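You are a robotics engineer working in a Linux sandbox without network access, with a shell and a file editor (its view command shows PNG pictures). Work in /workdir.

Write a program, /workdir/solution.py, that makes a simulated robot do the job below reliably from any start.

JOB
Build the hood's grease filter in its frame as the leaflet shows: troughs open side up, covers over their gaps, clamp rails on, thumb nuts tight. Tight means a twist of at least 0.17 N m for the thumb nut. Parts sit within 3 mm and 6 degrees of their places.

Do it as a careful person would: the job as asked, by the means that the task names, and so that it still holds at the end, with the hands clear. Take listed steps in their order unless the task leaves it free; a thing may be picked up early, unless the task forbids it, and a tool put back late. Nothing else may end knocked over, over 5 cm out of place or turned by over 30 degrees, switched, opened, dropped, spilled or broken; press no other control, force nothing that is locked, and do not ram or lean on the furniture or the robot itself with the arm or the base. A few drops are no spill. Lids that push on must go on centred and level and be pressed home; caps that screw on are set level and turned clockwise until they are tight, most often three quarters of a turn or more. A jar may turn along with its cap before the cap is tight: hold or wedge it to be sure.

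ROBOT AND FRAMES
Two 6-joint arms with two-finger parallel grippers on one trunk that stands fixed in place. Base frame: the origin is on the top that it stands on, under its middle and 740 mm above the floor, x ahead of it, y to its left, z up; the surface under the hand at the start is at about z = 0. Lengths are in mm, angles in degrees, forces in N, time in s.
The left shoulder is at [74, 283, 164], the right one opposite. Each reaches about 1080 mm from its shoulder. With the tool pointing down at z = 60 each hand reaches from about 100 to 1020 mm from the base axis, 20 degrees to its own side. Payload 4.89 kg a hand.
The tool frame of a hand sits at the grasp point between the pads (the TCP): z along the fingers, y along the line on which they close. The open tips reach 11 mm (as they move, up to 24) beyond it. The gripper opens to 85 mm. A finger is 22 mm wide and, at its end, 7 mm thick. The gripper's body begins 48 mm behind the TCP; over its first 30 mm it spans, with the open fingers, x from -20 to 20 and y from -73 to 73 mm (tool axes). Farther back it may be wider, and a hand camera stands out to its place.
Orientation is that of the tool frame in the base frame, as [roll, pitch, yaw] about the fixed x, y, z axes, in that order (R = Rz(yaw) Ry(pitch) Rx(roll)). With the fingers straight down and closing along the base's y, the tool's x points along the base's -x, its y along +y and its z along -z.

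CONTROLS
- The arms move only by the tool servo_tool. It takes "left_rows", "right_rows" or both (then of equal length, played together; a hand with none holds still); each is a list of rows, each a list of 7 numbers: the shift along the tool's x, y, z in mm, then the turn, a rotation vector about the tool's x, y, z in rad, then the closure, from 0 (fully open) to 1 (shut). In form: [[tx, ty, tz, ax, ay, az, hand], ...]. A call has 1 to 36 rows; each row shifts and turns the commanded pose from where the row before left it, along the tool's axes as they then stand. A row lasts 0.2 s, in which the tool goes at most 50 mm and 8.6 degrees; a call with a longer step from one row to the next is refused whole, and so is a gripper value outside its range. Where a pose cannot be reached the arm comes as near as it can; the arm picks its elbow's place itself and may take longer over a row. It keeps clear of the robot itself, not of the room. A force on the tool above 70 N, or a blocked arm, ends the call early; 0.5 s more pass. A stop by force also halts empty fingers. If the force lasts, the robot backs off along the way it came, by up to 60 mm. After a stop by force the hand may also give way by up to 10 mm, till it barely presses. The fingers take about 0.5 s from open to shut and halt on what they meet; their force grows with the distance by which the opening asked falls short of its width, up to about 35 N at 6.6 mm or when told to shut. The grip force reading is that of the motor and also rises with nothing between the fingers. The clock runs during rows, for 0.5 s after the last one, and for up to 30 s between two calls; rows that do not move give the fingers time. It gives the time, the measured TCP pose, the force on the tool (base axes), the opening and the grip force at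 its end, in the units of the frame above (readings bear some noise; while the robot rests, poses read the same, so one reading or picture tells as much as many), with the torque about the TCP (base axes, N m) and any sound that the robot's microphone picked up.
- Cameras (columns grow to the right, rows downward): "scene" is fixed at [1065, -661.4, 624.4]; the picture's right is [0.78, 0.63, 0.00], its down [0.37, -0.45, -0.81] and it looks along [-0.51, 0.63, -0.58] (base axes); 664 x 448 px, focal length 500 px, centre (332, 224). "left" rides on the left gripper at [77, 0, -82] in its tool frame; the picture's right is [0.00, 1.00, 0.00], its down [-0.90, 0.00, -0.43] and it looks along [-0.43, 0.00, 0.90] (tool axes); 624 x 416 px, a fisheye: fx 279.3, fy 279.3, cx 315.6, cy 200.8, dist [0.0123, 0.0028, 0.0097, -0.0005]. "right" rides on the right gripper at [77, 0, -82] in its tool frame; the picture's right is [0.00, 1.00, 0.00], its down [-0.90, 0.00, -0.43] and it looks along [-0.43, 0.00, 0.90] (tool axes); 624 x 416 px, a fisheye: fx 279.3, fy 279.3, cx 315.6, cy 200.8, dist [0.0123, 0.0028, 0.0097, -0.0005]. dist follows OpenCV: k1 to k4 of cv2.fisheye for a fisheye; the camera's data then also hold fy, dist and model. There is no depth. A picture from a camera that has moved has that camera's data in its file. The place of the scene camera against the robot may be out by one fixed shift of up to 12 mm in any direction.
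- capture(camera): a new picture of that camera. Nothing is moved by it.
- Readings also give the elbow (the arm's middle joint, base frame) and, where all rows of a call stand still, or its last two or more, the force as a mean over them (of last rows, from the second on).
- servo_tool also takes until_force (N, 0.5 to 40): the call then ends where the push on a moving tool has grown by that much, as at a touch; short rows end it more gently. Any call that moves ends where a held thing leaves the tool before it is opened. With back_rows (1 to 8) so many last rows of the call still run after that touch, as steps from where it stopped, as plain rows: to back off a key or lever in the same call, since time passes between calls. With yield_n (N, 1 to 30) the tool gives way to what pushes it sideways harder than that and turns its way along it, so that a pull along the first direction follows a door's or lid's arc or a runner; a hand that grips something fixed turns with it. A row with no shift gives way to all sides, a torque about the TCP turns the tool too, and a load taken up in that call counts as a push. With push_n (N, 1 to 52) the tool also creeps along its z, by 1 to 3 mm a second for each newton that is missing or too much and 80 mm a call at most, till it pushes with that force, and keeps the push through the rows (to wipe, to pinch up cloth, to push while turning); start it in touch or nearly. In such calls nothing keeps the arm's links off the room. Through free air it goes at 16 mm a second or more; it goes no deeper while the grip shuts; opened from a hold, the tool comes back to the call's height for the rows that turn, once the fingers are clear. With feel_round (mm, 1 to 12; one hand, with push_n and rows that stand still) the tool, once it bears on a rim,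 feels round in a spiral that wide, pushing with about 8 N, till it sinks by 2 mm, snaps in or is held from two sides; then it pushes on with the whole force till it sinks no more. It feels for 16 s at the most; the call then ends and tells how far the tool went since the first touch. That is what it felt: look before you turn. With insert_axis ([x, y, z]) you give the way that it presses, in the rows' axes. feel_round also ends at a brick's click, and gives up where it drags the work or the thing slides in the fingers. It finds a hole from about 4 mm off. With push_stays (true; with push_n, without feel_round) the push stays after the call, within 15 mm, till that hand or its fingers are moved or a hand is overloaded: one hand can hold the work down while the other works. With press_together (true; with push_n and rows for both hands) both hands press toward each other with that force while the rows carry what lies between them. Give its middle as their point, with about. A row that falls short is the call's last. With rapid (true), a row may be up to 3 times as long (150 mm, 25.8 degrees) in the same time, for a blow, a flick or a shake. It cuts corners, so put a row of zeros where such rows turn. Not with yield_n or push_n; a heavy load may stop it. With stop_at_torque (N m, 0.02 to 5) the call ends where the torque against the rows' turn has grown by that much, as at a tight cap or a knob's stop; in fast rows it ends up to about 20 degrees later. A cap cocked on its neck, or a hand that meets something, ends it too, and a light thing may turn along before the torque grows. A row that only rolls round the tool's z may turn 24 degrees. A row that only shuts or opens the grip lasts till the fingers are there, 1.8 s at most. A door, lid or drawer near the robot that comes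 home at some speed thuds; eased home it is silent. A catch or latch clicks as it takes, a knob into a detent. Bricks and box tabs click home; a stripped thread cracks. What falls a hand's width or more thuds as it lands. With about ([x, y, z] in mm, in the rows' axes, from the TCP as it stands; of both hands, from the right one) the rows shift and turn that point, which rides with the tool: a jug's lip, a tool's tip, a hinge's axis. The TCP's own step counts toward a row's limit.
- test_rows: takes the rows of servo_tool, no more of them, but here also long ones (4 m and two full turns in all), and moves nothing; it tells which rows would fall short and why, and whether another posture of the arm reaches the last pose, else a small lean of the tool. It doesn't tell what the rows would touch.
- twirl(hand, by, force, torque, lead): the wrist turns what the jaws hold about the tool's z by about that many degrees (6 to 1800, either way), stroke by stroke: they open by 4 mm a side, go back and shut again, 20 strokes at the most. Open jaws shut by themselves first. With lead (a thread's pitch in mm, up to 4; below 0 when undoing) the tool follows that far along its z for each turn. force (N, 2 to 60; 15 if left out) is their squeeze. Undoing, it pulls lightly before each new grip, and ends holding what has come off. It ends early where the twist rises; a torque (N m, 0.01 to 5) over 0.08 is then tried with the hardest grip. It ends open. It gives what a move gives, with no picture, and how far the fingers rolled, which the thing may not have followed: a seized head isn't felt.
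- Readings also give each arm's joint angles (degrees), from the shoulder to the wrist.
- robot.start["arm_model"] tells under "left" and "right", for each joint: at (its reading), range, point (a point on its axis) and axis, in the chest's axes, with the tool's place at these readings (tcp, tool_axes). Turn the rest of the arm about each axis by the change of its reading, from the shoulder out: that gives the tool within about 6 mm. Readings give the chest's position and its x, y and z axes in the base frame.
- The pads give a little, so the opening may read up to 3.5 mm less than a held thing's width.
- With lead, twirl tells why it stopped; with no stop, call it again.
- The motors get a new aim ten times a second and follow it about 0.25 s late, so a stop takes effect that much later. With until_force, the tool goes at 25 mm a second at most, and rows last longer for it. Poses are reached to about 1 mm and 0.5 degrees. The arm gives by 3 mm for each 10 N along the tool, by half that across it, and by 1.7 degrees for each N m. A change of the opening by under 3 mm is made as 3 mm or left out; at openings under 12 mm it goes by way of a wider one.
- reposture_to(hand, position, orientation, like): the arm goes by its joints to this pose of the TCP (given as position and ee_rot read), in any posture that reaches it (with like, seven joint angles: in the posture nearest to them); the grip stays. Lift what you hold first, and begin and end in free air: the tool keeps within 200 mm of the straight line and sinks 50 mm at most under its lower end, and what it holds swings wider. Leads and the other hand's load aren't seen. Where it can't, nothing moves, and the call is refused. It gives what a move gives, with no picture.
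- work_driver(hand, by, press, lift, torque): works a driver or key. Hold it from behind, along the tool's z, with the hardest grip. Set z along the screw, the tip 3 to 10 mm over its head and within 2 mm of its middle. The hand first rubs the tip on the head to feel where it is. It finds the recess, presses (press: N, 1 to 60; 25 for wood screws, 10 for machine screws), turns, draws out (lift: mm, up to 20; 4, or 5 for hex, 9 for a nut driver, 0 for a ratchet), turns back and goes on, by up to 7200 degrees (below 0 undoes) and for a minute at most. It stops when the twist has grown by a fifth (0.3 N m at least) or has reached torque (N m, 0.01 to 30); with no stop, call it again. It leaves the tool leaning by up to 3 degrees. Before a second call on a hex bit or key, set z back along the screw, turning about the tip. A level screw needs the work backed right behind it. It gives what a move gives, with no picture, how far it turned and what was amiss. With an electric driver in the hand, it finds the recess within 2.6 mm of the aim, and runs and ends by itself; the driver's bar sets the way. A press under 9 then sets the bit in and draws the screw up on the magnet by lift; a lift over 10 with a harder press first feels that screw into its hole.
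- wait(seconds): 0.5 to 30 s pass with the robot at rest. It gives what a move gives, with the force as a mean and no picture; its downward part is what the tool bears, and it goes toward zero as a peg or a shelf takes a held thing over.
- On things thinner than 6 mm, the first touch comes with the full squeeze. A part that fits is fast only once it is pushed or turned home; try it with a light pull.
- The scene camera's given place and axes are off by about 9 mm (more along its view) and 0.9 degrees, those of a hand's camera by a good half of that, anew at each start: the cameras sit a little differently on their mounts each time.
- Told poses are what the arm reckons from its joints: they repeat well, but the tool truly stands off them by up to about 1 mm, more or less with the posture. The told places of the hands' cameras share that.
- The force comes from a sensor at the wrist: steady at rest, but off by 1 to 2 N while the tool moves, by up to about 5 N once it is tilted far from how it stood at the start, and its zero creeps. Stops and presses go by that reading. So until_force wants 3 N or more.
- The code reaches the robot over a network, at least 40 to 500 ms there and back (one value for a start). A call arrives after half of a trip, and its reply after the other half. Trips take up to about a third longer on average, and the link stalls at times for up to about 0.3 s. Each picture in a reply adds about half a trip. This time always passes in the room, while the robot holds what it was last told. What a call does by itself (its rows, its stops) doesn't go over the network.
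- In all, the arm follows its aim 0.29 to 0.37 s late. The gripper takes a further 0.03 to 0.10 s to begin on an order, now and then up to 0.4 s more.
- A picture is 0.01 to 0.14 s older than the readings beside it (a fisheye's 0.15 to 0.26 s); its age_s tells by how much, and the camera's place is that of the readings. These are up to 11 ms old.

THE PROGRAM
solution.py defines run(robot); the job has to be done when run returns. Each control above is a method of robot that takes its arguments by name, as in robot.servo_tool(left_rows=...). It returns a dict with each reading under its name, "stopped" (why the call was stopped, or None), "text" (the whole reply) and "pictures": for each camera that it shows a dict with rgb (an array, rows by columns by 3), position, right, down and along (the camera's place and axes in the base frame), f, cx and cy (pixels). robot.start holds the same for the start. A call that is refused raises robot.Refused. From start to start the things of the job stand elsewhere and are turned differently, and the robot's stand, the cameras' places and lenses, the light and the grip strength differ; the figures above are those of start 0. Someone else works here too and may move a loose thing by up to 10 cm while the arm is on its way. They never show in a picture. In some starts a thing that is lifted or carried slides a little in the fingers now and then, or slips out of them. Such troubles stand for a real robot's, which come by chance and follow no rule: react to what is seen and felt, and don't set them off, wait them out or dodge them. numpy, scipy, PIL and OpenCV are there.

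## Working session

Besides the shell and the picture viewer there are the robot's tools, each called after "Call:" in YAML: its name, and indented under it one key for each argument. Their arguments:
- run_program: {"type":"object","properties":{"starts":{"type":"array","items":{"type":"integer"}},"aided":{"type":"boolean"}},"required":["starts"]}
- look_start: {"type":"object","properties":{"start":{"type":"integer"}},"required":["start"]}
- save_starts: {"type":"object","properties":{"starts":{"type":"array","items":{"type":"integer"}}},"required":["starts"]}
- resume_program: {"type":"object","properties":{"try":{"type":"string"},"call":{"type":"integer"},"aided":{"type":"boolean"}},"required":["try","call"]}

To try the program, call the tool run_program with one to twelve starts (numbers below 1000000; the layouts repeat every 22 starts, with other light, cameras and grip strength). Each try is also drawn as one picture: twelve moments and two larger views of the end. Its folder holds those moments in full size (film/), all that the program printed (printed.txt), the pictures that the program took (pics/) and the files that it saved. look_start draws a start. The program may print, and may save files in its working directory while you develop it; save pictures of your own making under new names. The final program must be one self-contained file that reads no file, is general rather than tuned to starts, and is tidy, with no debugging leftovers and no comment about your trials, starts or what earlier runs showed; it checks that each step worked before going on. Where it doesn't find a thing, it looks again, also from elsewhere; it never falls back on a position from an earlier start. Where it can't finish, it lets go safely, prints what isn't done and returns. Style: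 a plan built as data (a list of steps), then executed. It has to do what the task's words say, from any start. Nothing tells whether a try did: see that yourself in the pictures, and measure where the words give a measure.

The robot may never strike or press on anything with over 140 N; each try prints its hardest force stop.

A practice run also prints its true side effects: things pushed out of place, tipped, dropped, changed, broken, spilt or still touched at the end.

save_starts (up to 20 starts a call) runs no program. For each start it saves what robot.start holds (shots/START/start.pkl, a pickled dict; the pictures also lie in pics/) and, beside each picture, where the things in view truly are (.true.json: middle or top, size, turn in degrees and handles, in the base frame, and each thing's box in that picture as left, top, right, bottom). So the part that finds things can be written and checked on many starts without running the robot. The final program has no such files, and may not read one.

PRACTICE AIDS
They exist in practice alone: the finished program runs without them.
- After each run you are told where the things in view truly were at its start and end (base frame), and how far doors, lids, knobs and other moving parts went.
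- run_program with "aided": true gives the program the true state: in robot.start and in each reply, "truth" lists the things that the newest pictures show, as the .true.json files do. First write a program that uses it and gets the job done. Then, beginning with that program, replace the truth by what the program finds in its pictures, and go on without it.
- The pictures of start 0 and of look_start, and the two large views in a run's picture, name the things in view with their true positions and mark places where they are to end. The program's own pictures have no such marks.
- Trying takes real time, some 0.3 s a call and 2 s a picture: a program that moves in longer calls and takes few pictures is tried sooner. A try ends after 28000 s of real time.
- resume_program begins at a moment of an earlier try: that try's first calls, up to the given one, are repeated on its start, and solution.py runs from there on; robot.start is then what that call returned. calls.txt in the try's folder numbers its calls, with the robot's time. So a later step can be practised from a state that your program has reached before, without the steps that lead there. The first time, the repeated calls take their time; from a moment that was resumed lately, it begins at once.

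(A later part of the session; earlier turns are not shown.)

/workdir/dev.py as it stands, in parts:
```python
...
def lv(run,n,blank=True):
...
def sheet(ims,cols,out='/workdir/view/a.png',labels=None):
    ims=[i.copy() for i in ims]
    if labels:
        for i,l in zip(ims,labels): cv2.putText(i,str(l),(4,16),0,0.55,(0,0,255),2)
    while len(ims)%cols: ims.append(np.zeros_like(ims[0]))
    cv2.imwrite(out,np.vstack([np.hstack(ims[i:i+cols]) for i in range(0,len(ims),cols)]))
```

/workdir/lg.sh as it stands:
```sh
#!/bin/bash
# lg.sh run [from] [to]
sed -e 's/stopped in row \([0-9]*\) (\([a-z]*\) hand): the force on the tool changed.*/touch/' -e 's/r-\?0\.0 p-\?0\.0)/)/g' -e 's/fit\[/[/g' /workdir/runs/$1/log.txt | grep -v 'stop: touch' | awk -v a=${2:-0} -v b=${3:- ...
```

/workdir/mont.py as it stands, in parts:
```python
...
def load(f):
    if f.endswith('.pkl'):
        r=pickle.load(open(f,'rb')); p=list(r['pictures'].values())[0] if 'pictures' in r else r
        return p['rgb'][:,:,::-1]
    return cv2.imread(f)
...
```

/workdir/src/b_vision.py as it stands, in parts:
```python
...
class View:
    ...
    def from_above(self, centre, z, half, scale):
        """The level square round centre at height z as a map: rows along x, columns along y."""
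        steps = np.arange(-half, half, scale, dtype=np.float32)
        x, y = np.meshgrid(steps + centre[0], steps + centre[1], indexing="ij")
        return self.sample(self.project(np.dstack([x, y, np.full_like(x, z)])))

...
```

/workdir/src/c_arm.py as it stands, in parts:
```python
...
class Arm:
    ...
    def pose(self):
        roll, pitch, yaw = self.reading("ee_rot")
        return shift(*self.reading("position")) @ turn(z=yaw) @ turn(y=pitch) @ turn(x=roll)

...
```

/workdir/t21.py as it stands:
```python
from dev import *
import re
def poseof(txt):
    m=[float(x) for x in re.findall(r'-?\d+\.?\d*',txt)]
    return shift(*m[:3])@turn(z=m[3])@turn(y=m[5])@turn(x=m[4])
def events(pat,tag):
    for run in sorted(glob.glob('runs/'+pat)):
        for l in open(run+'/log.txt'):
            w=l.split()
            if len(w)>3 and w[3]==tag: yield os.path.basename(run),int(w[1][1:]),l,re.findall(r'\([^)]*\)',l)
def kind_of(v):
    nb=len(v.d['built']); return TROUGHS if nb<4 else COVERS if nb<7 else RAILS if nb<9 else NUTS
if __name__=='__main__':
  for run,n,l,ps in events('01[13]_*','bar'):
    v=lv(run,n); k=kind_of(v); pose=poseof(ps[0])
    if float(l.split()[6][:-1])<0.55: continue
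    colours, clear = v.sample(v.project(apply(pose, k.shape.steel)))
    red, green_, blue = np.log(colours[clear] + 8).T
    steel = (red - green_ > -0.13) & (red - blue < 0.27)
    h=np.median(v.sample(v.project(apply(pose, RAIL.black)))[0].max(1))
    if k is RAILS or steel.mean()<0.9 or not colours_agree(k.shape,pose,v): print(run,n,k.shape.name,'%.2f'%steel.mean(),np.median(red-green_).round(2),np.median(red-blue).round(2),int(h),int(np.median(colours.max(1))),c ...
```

Call:
run_program:
  starts: [1114,1111,1112,1106,1100,1109,1116,1118,1103,1119,1110,1105]
  aided: true

```text
start 1114: the program ran to its end; ended at 1027 s after 605 calls; force stops 0; side effects: none; picture: runs/015_start1114/film.png
truly, at the start (base frame, mm): filter frame middle [476.0, 15.0, 24.0], turned 82.0 degrees; baffle trough middle [571.0, -295.0, 17.0], turned 90.0 degrees; baffle trough middle [505.0, -295.0, 17.0], turned 90.0 degrees; baffle trough middle [439.0, -295.0, 17.0], turned 90.0 degrees; baffle trough middle [373.0, -295.0, 17.0], turned 90.0 degrees; baffle cover middle [501.0, 346.0, 17.0], turned 91.0 degrees; baffle cover middle [435.0, 345.0, 17.0], turned 91.0 degrees; baffle cover middle [369.0, 343.0, 17.0], turned 91.0 degrees; clamp rail middle [678.0, 342.0, 24.0], turned -95.0 degrees; clamp rail middle [567.0, 347.0, 26.0], turned 91.0 degrees; thumb nut middle [202.0, -282.0, 8.0], turned 89.0 degrees; thumb nut middle [664.0, -467.0, 8.0], turned -121.0 degrees; thumb nut middle [678.0, -194.0, 10.0], turned -149.0 degrees; thumb nut middle [665.0, -86.0, 8.0], turned 76.0 degrees; cover board middle [501.0, 346.0, 4.0], turned 91.0 degrees; trough board middle [505.0, -295.0, 4.0], turned 90.0 degrees
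truly, at the end (base frame, mm): filter frame middle [475.0, 16.0, 24.0], turned 82.0 degrees; baffle trough middle [385.0, 28.0, 12.0], turned 82.0 degrees; baffle trough middle [445.0, 20.0, 12.0], turned 82.0 degrees; baffle trough middle [564.0, 3.0, 12.0], turned 82.0 degrees; baffle trough middle [504.0, 11.0, 12.0], turned 82.0 degrees; baffle cover middle [415.0, 24.0, 23.0], turned -98.0 degrees; baffle cover middle [535.0, 8.0, 23.0], turned -98.0 degrees; baffle cover middle [475.0, 15.0, 23.0], turned -98.0 degrees; clamp rail middle [493.0, 135.0, 50.0], turned -8.0 degrees; clamp rail middle [458.0, -104.0, 50.0], turned -8.0 degrees; thumb nut middle [202.0, -282.0, 8.0], turned 89.0 degrees; thumb nut middle [586.0, 122.0, 43.0], turned 126.0 degrees; thumb nut middle [364.0, -91.0, 43.0], turned -89.0 degrees; thumb nut middle [552.0, -117.0, 43.0], turned -53.0 degrees
thumb nut 4: the right arm fell short of [ 213. -292.   45.]: None
thumb nut 4: the right arm fell short of [ 220. -292.  115.]: None
thumb nut 4: the right arm fell short of [ 220. -292.  115.]: None
thumb nut 4: the right arm fell short of [ 220. -292.  115.]: None
thumb nut 4: the right arm fell short of [ 220. -292.  115.]: None
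thumb nut 4: the right arm fell short of [ 220. -292.  115.]: None
thumb nut 4: the right arm fell short of [ 220. -292.  115.]: None
thumb nut 4: the right arm fell short of [ 220. -292.  115.]: None
thumb nut 4: the right arm fell short of [ 220. -292.  115.]: None
thumb nut 4: the right arm fell short of [ 220. -292.  115.]: None
Not done: thumb nut 4

start 1111: the program ran to its end; ended at 1251 s after 731 calls; force stops 0; side effects: none; picture: runs/015_start1111/film.png
truly, at the start (base frame, mm): filter frame middle [495.0, 110.0, 24.0], turned 90.0 degrees; baffle trough middle [571.0, -195.0, 17.0], turned 90.0 degrees; baffle trough middle [505.0, -195.0, 17.0], turned 90.0 degrees; baffle trough middle [439.0, -195.0, 17.0], turned 90.0 degrees; baffle trough middle [373.0, -195.0, 17.0], turned 90.0 degrees; baffle cover middle [508.0, 417.0, 17.0], turned 88.0 degrees; baffle cover middle [442.0, 420.0, 17.0], turned 88.0 degrees; baffle cover middle [376.0, 422.0, 17.0], turned 88.0 degrees; clamp rail middle [640.0, 413.0, 26.0], turned 88.0 degrees; clamp rail middle [574.0, 415.0, 26.0], turned 88.0 degrees; thumb nut middle [468.0, -388.0, 8.0], turned -62.0 degrees; thumb nut middle [663.0, 26.0, 8.0], turned -87.0 degrees; thumb nut middle [394.0, -62.0, 11.0], turned -136.0 degrees; thumb nut middle [674.0, 158.0, 8.0], turned 83.0 degrees; cover board middle [508.0, 417.0, 4.0], turned 88.0 degrees; trough board middle [505.0, -195.0, 4.0], turned 90.0 degrees
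truly, at the end (base frame, mm): filter frame middle [494.0, 110.0, 24.0], turned 90.0 degrees; baffle trough middle [404.0, 110.0, 12.0], turned 90.0 degrees; baffle trough middle [464.0, 110.0, 12.0], turned 90.0 degrees; baffle trough middle [584.0, 109.0, 12.0], turned 90.0 degrees; baffle trough middle [524.0, 109.0, 12.0], turned 89.0 degrees; baffle cover middle [554.0, 109.0, 23.0], turned 90.0 degrees; baffle cover middle [493.0, 109.0, 23.0], turned 90.0 degrees; baffle cover middle [435.0, 109.0, 23.0], turned 90.0 degrees; clamp rail middle [493.0, -11.0, 50.0], turned 0.0 degrees; clamp rail middle [495.0, 230.0, 50.0], turned 0.0 degrees; thumb nut middle [590.0, 230.0, 43.0], turned -165.0 degrees; thumb nut middle [399.0, -11.0, 43.0], turned -105.0 degrees; thumb nut middle [397.0, -62.0, 10.0], turned -123.0 degrees; thumb nut middle [589.0, -12.0, 43.0], turned 131.0 degrees; cover board middle [508.0, 417.0, 4.0], turned 88.0 degrees
trough 4: the trough is not where it was
thumb nut 3: the thumb nut is not where it was
thumb nut 3: the thumb nut is not where it was
thumb nut 4: the thumb nut is not where it was
thumb nut 4: the thumb nut is not where it was
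thumb nut 4: the thumb nut is not where it was
thumb nut 4: the thumb nut is not where it was
thumb nut 4: the thumb nut is not where it was
thumb nut 4: the thumb nut is not where it was
thumb nut 4: the thumb nut is not where it was

start 1112: the program ran to its end; ended at 1003 s after 538 calls; force stops 0; side effects: none; picture: runs/015_start1112/film.png
truly, at the start (base frame, mm): filter frame middle [502.0, 56.0, 24.0], turned 87.0 degrees; baffle trough middle [571.0, -245.0, 17.0], turned 90.0 degrees; baffle trough middle [505.0, -245.0, 17.0], turned 90.0 degrees; baffle trough middle [439.0, -245.0, 17.0], turned 90.0 degrees; baffle trough middle [352.0, -334.0, 17.0], turned -80.0 degrees; baffle cover middle [504.0, 363.0, 17.0], turned 88.0 degrees; baffle cover middle [438.0, 365.0, 17.0], turned 88.0 degrees; baffle cover middle [372.0, 368.0, 17.0], turned 88.0 degrees; clamp rail middle [635.0, 358.0, 26.0], turned 88.0 degrees; clamp rail middle [570.0, 360.0, 26.0], turned 88.0 degrees; thumb nut middle [651.0, -368.0, 16.0], turned -32.0 degrees; thumb nut middle [678.0, -262.0, 10.0], turned -144.0 degrees; thumb nut middle [687.0, -62.0, 8.0], turned 103.0 degrees; thumb nut middle [352.0, -179.0, 16.0], turned -30.0 degrees; cover board middle [504.0, 363.0, 4.0], turned 88.0 degrees; trough board middle [505.0, -245.0, 4.0], turned 90.0 degrees
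truly, at the end (base frame, mm): filter frame middle [501.0, 54.0, 24.0], turned 88.0 degrees; baffle trough middle [412.0, 59.0, 12.0], turned 88.0 degrees; baffle trough middle [471.0, 57.0, 12.0], turned 87.0 degrees; baffle trough middle [591.0, 51.0, 12.0], turned 88.0 degrees; baffle trough middle [532.0, 53.0, 12.0], turned -92.0 degrees; baffle cover middle [441.0, 57.0, 23.0], turned -93.0 degrees; baffle cover middle [502.0, 54.0, 23.0], turned 88.0 degrees; baffle cover middle [561.0, 52.0, 23.0], turned 88.0 degrees; clamp rail middle [507.0, 174.0, 50.0], turned -2.0 degrees; clamp rail middle [495.0, -66.0, 50.0], turned 177.0 degrees; thumb nut middle [601.0, 171.0, 43.0], turned 7.0 degrees; thumb nut middle [401.0, -62.0, 43.0], turned -107.0 degrees; thumb nut middle [591.0, -70.0, 43.0], turned -24.0 degrees; thumb nut middle [411.0, 179.0, 43.0], turned 16.0 degrees

start 1106: the program ran to its end; ended at 1133 s after 614 calls; force stops 0; side effects: none; picture: runs/015_start1106/film.png
truly, at the start (base frame, mm): filter frame middle [438.0, 18.0, 24.0], turned 0.0 degrees; baffle trough middle [567.0, -307.0, 17.0], turned 94.0 degrees; baffle trough middle [501.0, -312.0, 17.0], turned 94.0 degrees; baffle trough middle [435.0, -316.0, 17.0], turned 94.0 degrees; baffle trough middle [363.0, -420.0, 17.0], turned 85.0 degrees; baffle cover middle [505.0, 315.0, 17.0], turned 90.0 degrees; baffle cover middle [439.0, 315.0, 17.0], turned 90.0 degrees; baffle cover middle [373.0, 315.0, 17.0], turned 90.0 degrees; clamp rail middle [658.0, 272.0, 26.0], turned 74.0 degrees; clamp rail middle [571.0, 315.0, 26.0], turned 90.0 degrees; thumb nut middle [703.0, -318.0, 8.0], turned 120.0 degrees; thumb nut middle [613.0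, -203.0, 16.0], turned 63.0 degrees; thumb nut middle [625.0, -400.0, 16.0], turned -75.0 degrees; thumb nut middle [626.0, -140.0, 8.0], turned 4.0 degrees; trough board middle [501.0, -312.0, 4.0], turned 94.0 degrees; cover board middle [505.0, 315.0, 4.0], turned 90.0 degrees
truly, at the end (base frame, mm): filter frame middle [437.0, 17.0, 24.0], turned 0.0 degrees; baffle trough middle [437.0, 107.0, 12.0], turned 180.0 degrees; baffle trough middle [437.0, 46.0, 12.0], turned 180.0 degrees; baffle trough middle [437.0, -73.0, 12.0], turned 180.0 degrees; baffle trough middle [437.0, -13.0, 12.0], turned 180.0 degrees; baffle cover middle [437.0, 16.0, 23.0], turned 180.0 degrees; baffle cover middle [437.0, 77.0, 23.0], turned 0.0 degrees; baffle cover middle [437.0, -43.0, 23.0], turned -180.0 degrees; clamp rail middle [558.0, 16.0, 50.0], turned 91.0 degrees; clamp rail middle [316.0, 17.0, 50.0], turned 90.0 degrees; thumb nut middle [558.0, 111.0, 43.0], turned -74.0 degrees; thumb nut middle [315.0, -78.0, 43.0], turned -113.0 degrees; thumb nut middle [316.0, 112.0, 43.0], turned 45.0 degrees; thumb nut middle [557.0, -79.0, 43.0], turned 160.0 degrees
cover 2: the cover is not where it was

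start 1100: the program ran to its end; ended at 947 s after 569 calls; force stops 0; side effects: none; picture: runs/015_start1100/film.png
truly, at the start (base frame, mm): filter frame middle [507.0, 16.0, 24.0], turned 95.0 degrees; baffle trough middle [571.0, -295.0, 17.0], turned 90.0 degrees; baffle trough middle [505.0, -295.0, 17.0], turned 90.0 degrees; baffle trough middle [439.0, -295.0, 17.0], turned 90.0 degrees; baffle trough middle [373.0, -295.0, 17.0], turned 90.0 degrees; baffle cover middle [503.0, 325.0, 17.0], turned 91.0 degrees; baffle cover middle [437.0, 324.0, 17.0], turned 91.0 degrees; baffle cover middle [371.0, 322.0, 17.0], turned 91.0 degrees; clamp rail middle [635.0, 329.0, 26.0], turned 91.0 degrees; clamp rail middle [569.0, 327.0, 26.0], turned 91.0 degrees; thumb nut middle [654.0, -439.0, 12.0], turned 9.0 degrees; thumb nut middle [584.0, -480.0, 8.0], turned -32.0 degrees; thumb nut middle [684.0, -52.0, 8.0], turned -95.0 degrees; thumb nut middle [624.0, -180.0, 16.0], turned -45.0 degrees; trough board middle [505.0, -295.0, 4.0], turned 90.0 degrees; cover board middle [503.0, 325.0, 4.0], turned 91.0 degrees
truly, at the end (base frame, mm): filter frame middle [507.0, 18.0, 24.0], turned 95.0 degrees; baffle trough middle [416.0, 10.0, 12.0], turned 95.0 degrees; baffle trough middle [476.0, 15.0, 12.0], turned 95.0 degrees; baffle trough middle [597.0, 26.0, 12.0], turned 95.0 degrees; baffle trough middle [536.0, 19.0, 12.0], turned 95.0 degrees; baffle cover middle [447.0, 13.0, 23.0], turned -85.0 degrees; baffle cover middle [507.0, 18.0, 23.0], turned -85.0 degrees; baffle cover middle [566.0, 22.0, 23.0], turned 95.0 degrees; clamp rail middle [496.0, 138.0, 50.0], turned 5.0 degrees; clamp rail middle [517.0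, -103.0, 50.0], turned -175.0 degrees; thumb nut middle [401.0, 130.0, 43.0], turned 127.0 degrees; thumb nut middle [590.0, 147.0, 43.0], turned 10.0 degrees; thumb nut middle [423.0, -111.0, 43.0], turned -180.0 degrees; thumb nut middle [612.0, -94.0, 43.0], turned 102.0 degrees

start 1109: the program ran to its end; ended at 1161 s after 679 calls; force stops 0; side effects: none; picture: runs/015_start1109/film.png
truly, at the start (base frame, mm): filter frame middle [485.0, 11.0, 24.0], turned 90.0 degrees; baffle trough middle [574.0, -319.0, 17.0], turned 87.0 degrees; baffle trough middle [508.0, -316.0, 17.0], turned 87.0 degrees; baffle trough middle [442.0, -313.0, 17.0], turned 87.0 degrees; baffle trough middle [376.0, -310.0, 17.0], turned 87.0 degrees; baffle cover middle [505.0, 315.0, 17.0], turned 90.0 degrees; baffle cover middle [439.0, 315.0, 17.0], turned 90.0 degrees; baffle cover middle [371.0, 282.0, 17.0], turned -83.0 degrees; clamp rail middle [684.0, 298.0, 23.0], turned 88.0 degrees; clamp rail middle [571.0, 315.0, 26.0], turned 90.0 degrees; thumb nut middle [489.0, -451.0, 10.0], turned 177.0 degrees; thumb nut middle [673.0, -13.0, 8.0], turned -138.0 degrees; thumb nut middle [682.0, 83.0, 8.0], turned 87.0 degrees; thumb nut middle [655.0, -107.0, 8.0], turned 93.0 degrees; cover board middle [505.0, 315.0, 4.0], turned 90.0 degrees; trough board middle [508.0, -316.0, 4.0], turned 87.0 degrees
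truly, at the end (base frame, mm): filter frame middle [483.0, 9.0, 24.0], turned 90.0 degrees; baffle trough middle [452.0, 10.0, 12.0], turned 90.0 degrees; baffle trough middle [394.0, 9.0, 12.0], turned 90.0 degrees; baffle trough middle [573.0, 10.0, 12.0], turned 90.0 degrees; baffle trough middle [513.0, 10.0, 12.0], turned 90.0 degrees; baffle cover middle [483.0, 9.0, 23.0], turned 90.0 degrees; baffle cover middle [543.0, 9.0, 23.0], turned 90.0 degrees; baffle cover middle [423.0, 10.0, 23.0], turned 90.0 degrees; clamp rail middle [482.0, 131.0, 50.0], turned 0.0 degrees; clamp rail middle [484.0, -111.0, 50.0], turned 0.0 degrees; thumb nut middle [578.0, 131.0, 43.0], turned -2.0 degrees; thumb nut middle [579.0, -111.0, 43.0], turned 11.0 degrees; thumb nut middle [389.0, -112.0, 43.0], turned -42.0 degrees; thumb nut middle [388.0, 130.0, 43.0], turned -89.0 degrees
trough 3: the trough has left the right hand
trough 3: the fingers met something on their way down to the trough
cover 1: the cover has left the left hand
clamp rail 2: no clamp rail is to be seen

start 1116: the program ran to its end; ended at 1069 s after 563 calls; force stops 0; side effects: none; picture: runs/015_start1116/film.png
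truly, at the start (base frame, mm): filter frame middle [465.0, 14.0, 24.0], turned 3.0 degrees; baffle trough middle [571.0, -295.0, 17.0], turned 90.0 degrees; baffle trough middle [505.0, -295.0, 17.0], turned 90.0 degrees; baffle trough middle [439.0, -295.0, 17.0], turned 90.0 degrees; baffle trough middle [373.0, -295.0, 17.0], turned 90.0 degrees; baffle cover middle [502.0, 324.0, 17.0], turned 89.0 degrees; baffle cover middle [436.0, 325.0, 17.0], turned 89.0 degrees; baffle cover middle [370.0, 326.0, 17.0], turned 89.0 degrees; clamp rail middle [635.0, 373.0, 26.0], turned -85.0 degrees; clamp rail middle [568.0, 323.0, 26.0], turned 89.0 degrees; thumb nut middle [615.0, -428.0, 8.0], turned -122.0 degrees; thumb nut middle [668.0, -298.0, 16.0], turned 75.0 degrees; thumb nut middle [645.0, -350.0, 16.0], turned 20.0 degrees; thumb nut middle [651.0, 49.0, 8.0], turned -24.0 degrees; trough board middle [505.0, -295.0, 4.0], turned 90.0 degrees; cover board middle [502.0, 324.0, 4.0], turned 89.0 degrees
truly, at the end (base frame, mm): filter frame middle [465.0, 12.0, 24.0], turned 3.0 degrees; baffle trough middle [460.0, 102.0, 12.0], turned -177.0 degrees; baffle trough middle [464.0, 42.0, 12.0], turned -177.0 degrees; baffle trough middle [469.0, -77.0, 12.0], turned 3.0 degrees; baffle trough middle [466.0, -18.0, 12.0], turned -177.0 degrees; baffle cover middle [463.0, 72.0, 23.0], turned 3.0 degrees; baffle cover middle [464.0, 13.0, 23.0], turned -177.0 degrees; baffle cover middle [467.0, -48.0, 23.0], turned 3.0 degrees; clamp rail middle [345.0, 7.0, 50.0], turned -87.0 degrees; clamp rail middle [585.0, 20.0, 50.0], turned 93.0 degrees; thumb nut middle [581.0, 113.0, 43.0], turned -15.0 degrees; thumb nut middle [590.0, -77.0, 43.0],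 turned 84.0 degrees; thumb nut middle [339.0, 101.0, 43.0], turned 66.0 degrees; thumb nut middle [349.0, -89.0, 43.0], turned 75.0 degrees
trough 3: the trough is not where it was

start 1118: the program ran to its end; ended at 1032 s after 603 calls; force stops 0; side effects: none; picture: runs/015_start1118/film.png
truly, at the start (base frame, mm): filter frame middle [456.0, 18.0, 24.0], turned 94.0 degrees; baffle trough middle [568.0, -288.0, 17.0], turned 88.0 degrees; baffle trough middle [502.0, -286.0, 17.0], turned 88.0 degrees; baffle trough middle [436.0, -283.0, 17.0], turned 88.0 degrees; baffle trough middle [472.0, -428.0, 14.0], turned 4.0 degrees; baffle cover middle [504.0, 327.0, 17.0], turned 91.0 degrees; baffle cover middle [438.0, 326.0, 17.0], turned 91.0 degrees; baffle cover middle [372.0, 324.0, 17.0], turned 91.0 degrees; clamp rail middle [635.0, 330.0, 26.0], turned 91.0 degrees; clamp rail middle [570.0, 328.0, 26.0], turned 91.0 degrees; thumb nut middle [675.0, -107.0, 8.0], turned -116.0 degrees; thumb nut middle [497.0, -163.0, 16.0], turned -99.0 degrees; thumb nut middle [625.0, -463.0, 8.0], turned -95.0 degrees; thumb nut middle [643.0, -23.0, 8.0], turned 155.0 degrees; trough board middle [502.0, -286.0, 4.0], turned 88.0 degrees; cover board middle [504.0, 327.0, 4.0], turned 91.0 degrees
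truly, at the end (base frame, mm): filter frame middle [454.0, 17.0, 24.0], turned 94.0 degrees; baffle trough middle [364.0, 11.0, 12.0], turned 94.0 degrees; baffle trough middle [484.0, 19.0, 12.0], turned 94.0 degrees; baffle trough middle [545.0, 24.0, 12.0], turned -86.0 degrees; baffle trough middle [425.0, 15.0, 12.0], turned 94.0 degrees; baffle cover middle [395.0, 13.0, 23.0], turned -86.0 degrees; baffle cover middle [454.0, 16.0, 23.0], turned -86.0 degrees; baffle cover middle [515.0, 20.0, 23.0], turned -86.0 degrees; clamp rail middle [463.0, -103.0, 50.0], turned 4.0 degrees; clamp rail middle [448.0, 137.0, 50.0], turned 4.0 degrees; thumb nut middle [558.0, -97.0, 43.0], turned 11.0 degrees; thumb nut middle [351.0, 131.0, 43.0], turned 67.0 degrees; thumb nut middle [541.0, 144.0, 43.0], turned 8.0 degrees; thumb nut middle [368.0, -110.0, 43.0], turned 10.0 degrees
trough 4: the trough is not where it was

start 1103: the program ran to its end; ended at 963 s after 551 calls; force stops 0; side effects: none; picture: runs/015_start1103/film.png
truly, at the start (base frame, mm): filter frame middle [450.0, -4.0, 24.0], turned 175.0 degrees; baffle trough middle [571.0, -295.0, 17.0], turned 90.0 degrees; baffle trough middle [505.0, -295.0, 17.0], turned 90.0 degrees; baffle trough middle [439.0, -295.0, 17.0], turned 90.0 degrees; baffle trough middle [373.0, -295.0, 17.0], turned 90.0 degrees; baffle cover middle [503.0, 308.0, 17.0], turned 91.0 degrees; baffle cover middle [437.0, 306.0, 17.0], turned 91.0 degrees; baffle cover middle [372.0, 283.0, 17.0], turned 92.0 degrees; clamp rail middle [646.0, 353.0, 26.0], turned -98.0 degrees; clamp rail middle [569.0, 310.0, 26.0], turned 91.0 degrees; thumb nut middle [534.0, -474.0, 8.0], turned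 -44.0 degrees; thumb nut middle [658.0, -313.0, 16.0], turned -130.0 degrees; thumb nut middle [614.0, -454.0, 8.0], turned -98.0 degrees; thumb nut middle [669.0, -179.0, 16.0], turned -92.0 degrees; cover board middle [503.0, 308.0, 4.0], turned 91.0 degrees; trough board middle [505.0, -295.0, 4.0], turned 90.0 degrees
truly, at the end (base frame, mm): filter frame middle [449.0, -5.0, 24.0], turned 175.0 degrees; baffle trough middle [442.0, -94.0, 12.0], turned 175.0 degrees; baffle trough middle [447.0, -34.0, 12.0], turned 175.0 degrees; baffle trough middle [458.0, 85.0, 12.0], turned 175.0 degrees; baffle trough middle [451.0, 25.0, 12.0], turned 175.0 degrees; baffle cover middle [444.0, -65.0, 23.0], turned 175.0 degrees; baffle cover middle [449.0, -4.0, 23.0], turned 175.0 degrees; baffle cover middle [454.0, 56.0, 23.0], turned -5.0 degrees; clamp rail middle [329.0, 6.0, 50.0], turned -95.0 degrees; clamp rail middle [569.0, -16.0, 50.0], turned 85.0 degrees; thumb nut middle [337.0, 101.0, 43.0], turned 175.0 degrees; thumb nut middle [320.0, -88.0, 43.0], turned -83.0 degrees; thumb nut middle [578.0, 79.0, 43.0], turned 142.0 degrees; thumb nut middle [561.0, -110.0, 43.0], turned 137.0 degrees

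start 1119: the program ran to its end; ended at 472 s after 238 calls; force stops 1, the hardest at 70 N; side effects: none; picture: runs/015_start1119/film.png
truly, at the start (base frame, mm): filter frame middle [449.0, 7.0, 24.0], turned 85.0 degrees; baffle trough middle [571.0, -295.0, 17.0], turned 90.0 degrees; baffle trough middle [509.0, -328.0, 17.0], turned 87.0 degrees; baffle trough middle [439.0, -295.0, 17.0], turned 90.0 degrees; baffle trough middle [373.0, -295.0, 17.0], turned 90.0 degrees; baffle cover middle [505.0, 315.0, 17.0], turned 90.0 degrees; baffle cover middle [439.0, 315.0, 17.0], turned 90.0 degrees; baffle cover middle [373.0, 315.0, 17.0], turned 90.0 degrees; clamp rail middle [637.0, 315.0, 26.0], turned 90.0 degrees; clamp rail middle [571.0, 315.0, 26.0], turned 90.0 degrees; thumb nut middle [681.0, -389.0, 10.0], turned 100.0 degrees; thumb nut middle [644.0, -82.0, 8.0], turned 76.0 degrees; thumb nut middle [629.0, -333.0, 16.0], turned 35.0 degrees; thumb nut middle [653.0, -452.0, 8.0], turned -24.0 degrees; trough board middle [505.0, -295.0, 4.0], turned 90.0 degrees; cover board middle [505.0, 315.0, 4.0], turned 90.0 degrees
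truly, at the end (base frame, mm): filter frame middle [446.0, 8.0, 24.0], turned 85.0 degrees; baffle trough middle [477.0, 5.0, 12.0], turned 85.0 degrees; baffle trough middle [356.0, 16.0, 12.0], turned 85.0 degrees; baffle trough middle [417.0, 11.0, 12.0], turned 85.0 degrees; baffle trough middle [536.0, 0.0, 12.0], turned 85.0 degrees; baffle cover middle [505.0, 315.0, 17.0], turned 90.0 degrees; baffle cover middle [439.0, 315.0, 17.0], turned 90.0 degrees; baffle cover middle [372.0, 315.0, 17.0], turned 90.0 degrees; clamp rail middle [637.0, 315.0, 26.0], turned 90.0 degrees; clamp rail middle [571.0, 315.0, 26.0], turned 90.0 degrees; thumb nut middle [681.0, -389.0, 10.0], turned 100.0 degrees; thumb nut middle [644.0, -82.0, 8.0], turned 76.0 degrees; thumb nut middle [629.0, -333.0, 16.0], turned 35.0 degrees; thumb nut middle [653.0, -452.0, 8.0], turned -24.0 degrees
cover 1: the cover has left the left hand
cover 1: the cover is not where it was
cover 1: the cover is not well in the fingers
cover 1: the cover is not where it was
cover 1: the left arm fell short of [491.  28.  44.]: stopped in row 18 (left hand): the force on the tool passed its limit at 70 N (the readings are from after the stop); the commanded pose is now the measured one
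cover 1: the cover is not well in the fingers
cover 1: no cover lies where one was seen
cover 1: no cover lies where one was seen
cover 1: the cover is not well in the fingers
cover 1: the cover is not well in the fingers
Not done: cover 1, cover 2, cover 3, clamp rail 1, clamp rail 2, second look at the leaflet, thumb nut 1, thumb nut 2, thumb nut 3, thumb nut 4

start 1110: the program ran to its end; ended at 1015 s after 589 calls; force stops 0; side effects: none; picture: runs/015_start1110/film.png
truly, at the start (base frame, mm): filter frame middle [466.0, 16.0, 24.0], turned 93.0 degrees; baffle trough middle [571.0, -295.0, 17.0], turned 90.0 degrees; baffle trough middle [505.0, -295.0, 17.0], turned 90.0 degrees; baffle trough middle [439.0, -295.0, 17.0], turned 90.0 degrees; baffle trough middle [373.0, -295.0, 17.0], turned 90.0 degrees; baffle cover middle [505.0, 315.0, 17.0], turned 90.0 degrees; baffle cover middle [441.0, 364.0, 17.0], turned -93.0 degrees; baffle cover middle [373.0, 315.0, 17.0], turned 90.0 degrees; clamp rail middle [635.0, 402.0, 26.0], turned -89.0 degrees; clamp rail middle [571.0, 315.0, 26.0], turned 90.0 degrees; thumb nut middle [501.0, -495.0, 8.0], turned 89.0 degrees; thumb nut middle [583.0, -460.0, 8.0], turned -56.0 degrees; thumb nut middle [535.0, -162.0, 10.0], turned -58.0 degrees; thumb nut middle [648.0, -123.0, 8.0], turned -65.0 degrees; cover board middle [505.0, 315.0, 4.0], turned 90.0 degrees; trough board middle [505.0, -295.0, 4.0], turned 90.0 degrees
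truly, at the end (base frame, mm): filter frame middle [465.0, 15.0, 24.0], turned 93.0 degrees; baffle trough middle [375.0, 10.0, 12.0], turned 93.0 degrees; baffle trough middle [495.0, 17.0, 12.0], turned 93.0 degrees; baffle trough middle [555.0, 20.0, 12.0], turned 93.0 degrees; baffle trough middle [435.0, 13.0, 12.0], turned 93.0 degrees; baffle cover middle [464.0, 15.0, 23.0], turned -87.0 degrees; baffle cover middle [405.0, 12.0, 23.0], turned 93.0 degrees; baffle cover middle [525.0, 19.0, 23.0], turned 93.0 degrees; clamp rail middle [471.0, -105.0, 50.0], turned -177.0 degrees; clamp rail middle [459.0, 136.0, 50.0], turned 3.0 degrees; thumb nut middle [553.0, 141.0, 43.0], turned 146.0 degrees; thumb nut middle [364.0, 131.0, 43.0], turned -158.0 degrees; thumb nut middle [566.0, -101.0, 43.0], turned 127.0 degrees; thumb nut middle [376.0, -111.0, 43.0], turned 177.0 degrees

start 1105: the program ran to its end; ended at 1100 s after 578 calls; force stops 0; side effects: none; picture: runs/015_start1105/film.png
truly, at the start (base frame, mm): filter frame middle [487.0, 105.0, 24.0], turned 91.0 degrees; baffle trough middle [571.0, -195.0, 17.0], turned 90.0 degrees; baffle trough middle [505.0, -195.0, 17.0], turned 90.0 degrees; baffle trough middle [439.0, -195.0, 17.0], turned 90.0 degrees; baffle trough middle [373.0, -195.0, 17.0], turned 90.0 degrees; baffle cover middle [505.0, 415.0, 17.0], turned 90.0 degrees; baffle cover middle [439.0, 415.0, 17.0], turned 90.0 degrees; baffle cover middle [366.0, 386.0, 17.0], turned 93.0 degrees; clamp rail middle [637.0, 415.0, 26.0], turned 90.0 degrees; clamp rail middle [571.0, 415.0, 26.0], turned 90.0 degrees; thumb nut middle [683.0, -290.0, 12.0], turned -91.0 degrees; thumb nut middle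 [685.0, -151.0, 8.0], turned 48.0 degrees; thumb nut middle [656.0, 72.0, 8.0], turned 158.0 degrees; thumb nut middle [419.0, -334.0, 8.0], turned 49.0 degrees; leaflet middle [183.0, 67.0, 133.0], turned 96.0 degrees; trough board middle [505.0, -195.0, 4.0], turned 90.0 degrees
truly, at the end (base frame, mm): filter frame middle [486.0, 103.0, 24.0], turned 91.0 degrees; baffle trough middle [516.0, 105.0, 12.0], turned 91.0 degrees; baffle trough middle [395.0, 103.0, 12.0], turned 91.0 degrees; baffle trough middle [575.0, 106.0, 12.0], turned 91.0 degrees; baffle trough middle [456.0, 103.0, 12.0], turned 91.0 degrees; baffle cover middle [485.0, 104.0, 23.0], turned 91.0 degrees; baffle cover middle [545.0, 104.0, 23.0], turned 91.0 degrees; baffle cover middle [425.0, 102.0, 23.0], turned 91.0 degrees; clamp rail middle [487.0, -16.0, 50.0], turned 1.0 degrees; clamp rail middle [485.0, 224.0, 50.0], turned 1.0 degrees; thumb nut middle [389.0, 223.0, 43.0], turned -68.0 degrees; thumb nut middle [582.0, -16.0, 43.0], turned -155.0 degrees; thumb nut middle [392.0, -19.0, 43.0], turned -85.0 degrees; thumb nut middle [579.0, 226.0, 43.0], turned -138.0 degrees
```

```bash
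cd /workdir; tail -qn1 runs/015_*/log.txt; W=190 ./lg.sh 015_start1119 | sed -n '/cover 1\|DONE trough 4/,$p' | head -90
```

```text
c569 p100 t947 END real 7831 cpu 37
c551 p100 t963 END real 8247 cpu 43
c578 p102 t1100 END real 9136 cpu 38
c614 p110 t1133 END real 9782 cpu 43
c679 p136 t1161 END real 9290 cpu 75
c589 p104 t1015 END real 9191 cpu 43
c731 p202 t1251 END real 9993 cpu 59
c538 p103 t1003 END real 8048 cpu 43
c605 p109 t1027 END real 8080 cpu 48
c563 p104 t1069 END real 8450 cpu 46
c603 p107 t1032 END real 8467 cpu 50
c238 p74 t472 END real 2803 cpu 69
c119 p34 t211 DONE trough 4
  real 1416
c124 p36 t223 scan cover(372.9 314.6 8.4 y90.1 )1.00 cover(438.6 314.6 8.4 y90.0 )1.00 cover(504.4 314.7 8.4 y89.9 r-0.0 p0.1)1.00 clamp(637.4 314.9 6.8 y90.1 r0.3 p0.1)0.91 clamp(570.9 314.
c126 p37 t228 bar [0.81 1.00 0.86] (372.4 315.3 10.0 y90.0 ) (300.5 101.5 9.3 y4.8 )
c128 p38 t230 pre [0.85 1.00 0.88] (0.2 -0.2 -0.0 y0.1 )
c133 p38 t238 grip 0.48 39.90
c134 p38 t240   stop: stopped in row 3 (left hand): the held thing left the tool; the commanded pose is now the measured one
c134 p38 t240 TROUBLE the cover has left the left hand
c137 p39 t245 scan cover(371.6 314.7 8.3 y90.0 r-0.0 p-0.1)1.00 cover(438.5 314.9 8.1 y89.9 )1.00 cover(503.8 314.9 8.0 y90.0 )0.96 clamp(571.7 314.9 6.8 y90.1 r0.1 p0.0)0.88
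c139 p40 t249 scan cover(560.7 -1.9 19.3 y85.6 r0.8 p-0.6)1.25
c141 p41 t255 frame [0.87 0.74 0.77] (0.3 0.5 0.3 y-0.1 )
c141 p41 t255 bar [0.51 1.00 0.63] (559.7 -2.8 15.9 y85.4 ) (-1.0 -111.6 15.6 y0.1 )
c143 p42 t258 pre [0.19 0.25 0.22] (0.2 0.2 0.0 y-0.0 )
c143 p42 t258 TROUBLE the cover is not where it was
c146 p43 t264 scan cover(371.5 314.7 8.5 y90.1 r-0.0 p0.1)1.00 cover(438.5 315.0 8.3 y90.1 )1.00 cover(503.7 315.1 8.1 y89.8 r-0.1 p0.1)0.94 clamp(571.4 315.0 7.0 y90.0 r0.1 p0.1)0.88 clamp(
c148 p44 t268 scan cover(560.6 -1.9 19.4 y85.6 r0.8 p-0.6)1.26
c150 p45 t274 frame [0.89 0.78 0.80] (0.2 0.5 0.1 y-0.0 )
c150 p45 t274 bar [0.50 1.00 0.62] (559.9 -2.8 15.4 y85.3 ) (-1.0 -111.8 15.3 y0.1 )
c152 p46 t277 pre [0.49 1.00 0.58] (0.1 0.2 0.0 y0.0 )
c154 p46 t281 grip 0.51 32.70
c155 p46 t283 TROUBLE the cover is not well in the fingers
c159 p47 t290 scan
c161 p48 t294 scan cover(559.8 -1.8 14.2 y85.1 r0.8 p0.5)1.29 cover(419.2 36.2 32.9 y85.3 r-0.1 p-0.0)1.16 cover(473.1 31.6 32.8 y85.4 r0.1 p-0.0)1.12 cover(529.4 26.8 32.4 y85.2 r0.1 p-0.0)
c163 p49 t300 frame [0.79 0.74 0.75] (0.4 0.4 0.1 y0.0 )
c163 p49 t300 bar [0.73 0.97 0.79] (476.5 19.4 29.8 y85.2 ) (14.1 -29.7 29.7 y0.0 )
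c165 p50 t307 pre [0.87 0.17 0.75] (-1.1 -1.7 -0.0 y-0.1 )
c165 p50 t307 TROUBLE the cover is not where it was
c169 p51 t314 scan
c171 p52 t318 scan cover(560.1 -1.7 20.0 y85.4 r0.4 p-0.7)1.28 cover(509.2 7.0 1.9 y85.3 r0.0 p-0.5)1.13 cover(473.1 31.9 32.8 y85.4 r0.1 p-0.0)1.09 cover(537.2 -9.2 -1.7 y84.1 r11.1 p-2.3)1
c173 p53 t324 frame [0.83 0.74 0.76] (0.0 0.4 0.4 y-0.0 )
c173 p53 t324 bar [0.94 0.69 0.89] (511.1 11.1 -0.7 y85.3 r10.9 p2.0) (8.7 -64.9 -1.1 y0.1 r10.9 p2.0)
c173 p53 t324 down [0.25 0.94 0.49] (0.1 0.7 0.9 y0.5 r-0.0 p0.1)
c175 p54 t328 frame [0.66 0.78 0.75] (0.1 -0.5 0.1 y-0.0 )
c175 p54 t328 bar [0.93 0.75 0.92] (504.8 2.8 0.4 y85.2 r-19.6 p-0.1) (-0.1 -58.8 -0.1 y0.0 r-19.6 p-0.0)
c175 p54 t328 down [0.31 0.96 0.55] (0.1 0.0 1.2 y-0.1 r-0.0 p0.2)
c176 p54 t337   stop: stopped in row 18 (left hand): the force on the tool passed its limit at 70 N (the readings are from after the stop); the commanded pose is now the measured one
c176 p54 t337 TROUBLE the left arm fell short of [491.  28.  44.]: stopped in row 18 (left hand): the force on the tool passed its limit at 70 N (the readings are from after the stop); the c
c179 p55 t343 scan
c181 p56 t347 scan cover(560.1 -2.0 20.4 y85.5 r0.4 p-0.6)1.43 cover(529.6 26.6 32.7 y85.2 )1.23 cover(472.9 2.0 8.5 y85.4 )1.18 cover(390.5 16.8 1.3 y85.4 r-13.8 p-0.4)1.00 cover(505.6 4.8 
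c183 p57 t353 frame [0.86 0.75 0.78] (0.4 0.5 0.2 y0.0 )
c183 p57 t353 bar [0.83 0.86 0.84] (535.4 8.1 35.5 y85.2 ) (7.7 -89.4 35.3 y-0.1 )
c185 p58 t356 pre [0.84 0.67 0.80] (0.7 0.3 -0.0 y-0.0 )
c188 p58 t361 grip 0.63 31.20
c189 p58 t362 TROUBLE the cover is not well in the fingers
c192 p59 t367 scan
c194 p60 t371 scan cover(473.6 8.7 4.0 y85.3 r0.1 p-0.1)1.31 cover(559.8 -1.6 14.0 y85.1 r0.8 p0.5)1.27 cover(507.5 7.4 1.2 y85.2 r0.3 p-0.4)1.03
c196 p61 t377 frame [0.90 0.76 0.79] (-0.7 -0.8 0.1 y0.0 )
c196 p61 t377 bar [1.00 1.00 1.00] (476.5 11.9 -0.3 y85.3 ) (7.4 -29.3 -0.4 y0.0 )
c198 p62 t382 frame [0.68 0.80 0.78] (0.0 0.6 0.2 y-0.0 )
c198 p62 t382 bar [1.00 1.00 1.00] (473.4 4.9 -6.0 y85.1 ) (0.1 -27.4 -6.3 y-0.2 )
c198 p62 t382 down [0.47 0.69 0.53] (0.1 0.3 0.7 y0.0 r0.1 p-0.0)
c198 p62 t382 TROUBLE no cover lies where one was seen
c200 p63 t392 scan
c202 p64 t396 scan cover(559.6 -1.8 14.1 y85.1 r0.8 p0.6)1.24 cover(472.9 31.6 32.9 y85.3 r0.1 p0.0)1.17 cover(529.7 -1.4 6.7 y88.0 r2.6 p-10.2)1.11 cover(505.1 5.0 24.7 y87.2 r0.1 p-16.4)0.
c204 p65 t402 frame [0.82 0.73 0.75] (-0.3 -0.8 0.3 y0.0 )
c204 p65 t402 bar [1.00 0.91 0.95] (532.2 -9.2 6.7 y86.0 ) (-9.2 -86.8 6.4 y0.8 )
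c206 p66 t406 frame [0.79 0.76 0.77] (-0.1 0.2 0.1 y-0.0 )
c206 p66 t406 bar [1.00 1.00 1.00] (529.9 0.2 -6.1 y86.0 ) (0.2 -84.0 -6.5 y0.8 )
c206 p66 t406 down [0.54 1.00 0.71] (-0.4 1.8 1.2 y0.5 r-0.0 p-0.3)
c206 p66 t406 TROUBLE no cover lies where one was seen
c208 p67 t416 scan
c210 p68 t420 scan cover(560.2 -1.9 19.9 y85.5 r0.4 p-0.6)1.25 cover(472.9 2.0 8.3 y85.4 )1.16 cover(529.7 26.8 32.5 y85.2 )1.12 cover(507.6 -1.5 1.2 y83.6 r1.1 p12.4)1.05
c212 p69 t426 frame [0.87 0.77 0.79] (0.2 0.4 0.2 y0.0 )
c212 p69 t426 bar [0.78 0.97 0.82] (535.1 14.5 29.9 y85.2 ) (14.2 -88.4 29.7 y-0.1 )
c214 p70 t428 pre [0.82 0.94 0.84] (0.5 1.0 -0.0 y-0.0 )
c219 p70 t436 grip 0.56 31.20
c220 p70 t438 TROUBLE the cover is not well in the fingers
c224 p71 t444 scan
c226 p72 t448 scan cover(559.8 -1.5 14.5 y85.1 r0.8 p0.6)1.20 cover(528.6 25.8 35.9 y85.2 )1.17 cover(473.3 31.7 32.6 y85.3 r0.1 p0.0)1.16 cover(506.0 5.1 23.0 y87.4 r-0.6 p-16.0)1.01
c228 p73 t454 frame [0.84 0.76 0.78] (-0.2 0.7 0.2 y0.0 )
c228 p73 t454 bar [0.63 0.91 0.71] (534.5 14.2 30.6 y86.1 ) (14.0 -88.3 30.4 y0.9 )
c230 p74 t457 pre [0.90 0.89 0.90] (0.6 1.7 -0.0 y-0.9 )
c235 p74 t464 grip 0.81 31.20
c236 p74 t466 TROUBLE the cover is not well in the fingers
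c238 p74 t472 END real 2803 cpu 69
```

```bash
cd /workdir && W=200 ./lg.sh 015_start1109 | sed -n '/DONE trough 2/,/DONE trough 3/p' | cut -c1-200; W=200 ./lg.sh 015_start1109 | grep -A7 "cover has left" | cut -c1-200;  W=260 ./lg.sh 015_start1109 | sed -n '/DONE clamp rail 1/,/DONE clamp rail 2/p'
```

```text
c67 p20 t116 DONE trough 2
  real 738
c72 p22 t125 bar [0.92 1.00 0.93] (574.0 -319.7 8.6 y87.2 ) (-330.4 -88.3 8.4 y-2.9 )
c74 p23 t128 pre [0.82 1.00 0.84] (-0.3 -0.1 0.0 y-0.0 )
c79 p23 t135 grip 0.57 40.10
c81 p23 t137   stop: stopped in row 5 (right hand): the held thing left the tool; the commanded pose is now the measured one
c81 p23 t137 TROUBLE the trough has left the right hand
c84 p24 t142 scan troug(508.6 -315.9 7.7 y87.1 r-8.5 p1.0)0.89 troug(565.8 -296.7 10.2 y87.7 r-1.3 p-0.0)0.83
c86 p25 t146 scan
c88 p26 t152 bar [0.96 1.00 0.96] (508.2 -316.8 8.0 y87.3 ) (-327.7 -22.7 8.0 y-2.9 )
c90 p27 t154 pre [0.85 0.85 0.85] (-0.1 -0.0 0.0 y-0.1 )
c94 p27 t160 TROUBLE the fingers met something on their way down to the trough
c98 p28 t166 scan troug(562.1 -294.4 18.4 y86.6 r-4.4 p2.6)0.83 troug(507.8 -316.1 9.2 y87.2 r-0.7 p0.0)0.83
c100 p29 t170 scan
c102 p30 t176 bar [0.89 1.00 0.90] (566.0 -297.7 9.0 y87.7 ) (-309.0 -80.4 9.0 y-2.4 )
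c104 p31 t178 pre [0.82 0.97 0.83] (-0.1 -0.4 0.0 y-0.1 )
c110 p31 t186 grip 6.06 40.10
c113 p32 t191 held [0.85 1.00 0.86] (-0.2 -0.4 0.7 y0.2 r-1.2 p0.5)
c113 p32 t191 frame [0.77 0.64 0.68] (-1.1 -0.2 0.3 y-0.0 )
c115 p33 t193 frame [0.77 0.72 0.74] (0.4 -0.1 0.1 y0.0 )
c118 p33 t198 set 0.51 [-0.7, -0.8, 5.1] [-0.1, -0.08, -0.01]
c123 p34 t204 frame [0.78 0.82 0.81] (-0.2 0.2 -0.1 y-0.0 )
c123 p34 t204 bar [0.93 1.00 0.93] (454.5 10.2 5.2 y90.1 ) (0.1 30.4 4.8 y-0.0 )
c123 p34 t204 down [0.95 1.00 0.96] (0.0 0.4 1.2 y-0.0 r-0.2 p-0.0)
c123 p34 t204 DONE trough 3
c171 p50 t289 TROUBLE the cover has left the left hand
c175 p51 t295 scan cover(503.9 315.1 8.7 y90.1 r-0.1 p-0.1)1.00 cover(370.6 282.4 8.4 y96.9 r-0.0 p-0.3)0.98 cover(453.0 262.8 8.7 y89.9 r-0.1 p0.0)0.97 clamp(570.8 315.8 7.1 y90.1 r-0.0 p-0.4)0.89 co
c177 p52 t298 scan cover(453.0 261.8 9.5 y89.8 r-0.1 p-0.6)1.86 cover(373.9 269.8 25.7 y97.2 r-0.1 p1.8)0.88
c179 p53 t304 bar [0.80 1.00 0.84] (453.0 263.2 8.0 y90.0 ) (251.7 30.5 8.0 y-0.2 )
c181 p54 t307 pre [0.85 1.00 0.87] (-0.4 -0.1 -0.0 y0.0 )
c187 p54 t314 grip 6.32 40.10
c190 p55 t319 held [0.98 1.00 0.99] (-0.1 0.3 0.0 y-0.0 r0.0 p-0.9)
c190 p55 t319 frame [0.85 0.66 0.71] (1.1 -0.3 0.4 y-0.0 )
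c296 p80 t483 DONE clamp rail 1
  real 3172
c301 p82 t493 scan
c303 p83 t495 scan
c305 p84 t497 scan
c307 p85 t500 scan
c309 p86 t503 scan
c309 p86 t503 TROUBLE no clamp rail is to be seen
c311 p87 t505 scan
c313 p88 t508 scan
c315 p89 t510 scan
c317 p90 t512 scan clamp(683.2 297.6 7.9 y89.8 r-0.2 p-0.2)0.70
c319 p91 t515 scan
c321 p92 t518 scan
c323 p93 t522 bar [0.85 0.74 0.81] (679.2 298.4 5.3 y88.3 r14.3 p0.1) (286.5 -195.3 5.3 y-1.9 r14.3 p0.1)
c325 p94 t526 bar [0.87 0.65 0.78] (679.5 298.6 6.7 y88.2 r13.9 p0.8) (286.7 -195.6 6.7 y-1.9 r13.9 p0.8)
c327 p95 t539 pre [0.70 0.68 0.69] (-0.6 0.3 -0.0 y0.1 )
c332 p95 t546 grip 0.51 11.90
c335 p96 t551 held [0.76 0.63 0.71] (1.1 -0.2 -1.2 y0.2 r-0.2 p0.2)
c335 p96 t551 frame [0.68 0.72 0.71] (0.3 -0.8 0.3 y0.0 )
c337 p97 t553 held [0.72 0.53 0.65] (0.4 0.2 0.5 y-0.1 r0.0 p-0.1)
c337 p97 t553 frame [0.73 0.75 0.74] (0.0 -0.0 0.3 y0.0 )
c341 p97 t560 set 0.24 [0.2, 0.7, -2.2] [-0.05, -0.02, 0.04]
c345 p98 t564 frame [0.79 0.75 0.76] (0.0 -0.1 -0.0 y0.1 )
c345 p98 t564 bar [0.73 0.53 0.66] (484.7 132.8 32.0 y-179.9 ) (121.0 0.2 31.5 y89.8 )
c345 p98 t564 down [0.72 0.56 0.66] (0.4 0.0 -0.2 y-0.2 )
c345 p98 t564 DONE clamp rail 2
```

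```bash
cd /workdir && cat > t35.py <<'E'
from t21 import *
def frameviews(run):
    L=[]
    for f in sorted(glob.glob(f'runs/{run}/v*.pkl')):
        d=pickle.load(open(f,'rb'))
        if norm(d['tool'][:3,3]-(520,40,300))<3 and d['mount'] is not None: L.append((int(f[-7:-4]),d['side'][0],len(d['built'])))
    return L
def diffmap(v,ref,z=22):
    c=v.frame.pose[:2,3]
    (a,ca),(b,cb)=(w.from_above(c,z,230,1.0) for w in (v,ref))
    k=np.ones((3,3),np.uint8)
    lo,hi=cv2.erode(b,k),cv2.dilate(b,k)
    d=np.maximum(lo-a,a-hi).clip(0).max(2)*(ca&cb)
    return a,b,d
if __name__=='__main__':
  ims=[]
  for run in ('015_start1119','015_start1109'):
    L=frameviews(run); print(run,L)
    first={}
    for p,s,n in L:
        if (s,n) in first:
            if len(ims)<18 and (run.endswith('09') or p in (40,48)):
                a,b,d=diffmap(lv(run,p),lv(run,first[s,n])); ims+=[x.clip(0,255).astype(np.uint8)[:,:,::-1] for x in (b,a,np.dstack([d*4]*3))]; print(p,first[s,n])
        else: first[s,n]=p
  sheet([cv2.resize(i,None,fx=.7,fy=.7,interpolation=cv2.INTER_AREA) for i in ims],6)
E
python3 t35.py
```

```text
015_start1119 [(8, 'r', 0), (17, 'r', 1), (23, 'r', 2), (29, 'r', 3), (35, 'l', 4), (40, 'l', 4), (44, 'l', 4), (48, 'l', 4), (52, 'l', 4), (56, 'l', 4), (60, 'l', 4), (64, 'l', 4), (68, 'l', 4), (72, 'l', 4)]
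40 35
48 35
015_start1109 [(8, 'r', 0), (15, 'r', 1), (21, 'r', 2), (25, 'r', 2), (29, 'r', 2), (35, 'r', 3), (40, 'r', 3), (46, 'l', 4), (52, 'l', 4), (58, 'l', 5), (64, 'l', 6), (71, 'l', 7), (81, 'l', 8), (86, 'l', 8), (87, 'l', 8), (92, 'l', 8)]
25 21
29 21
40 35
52 46
```

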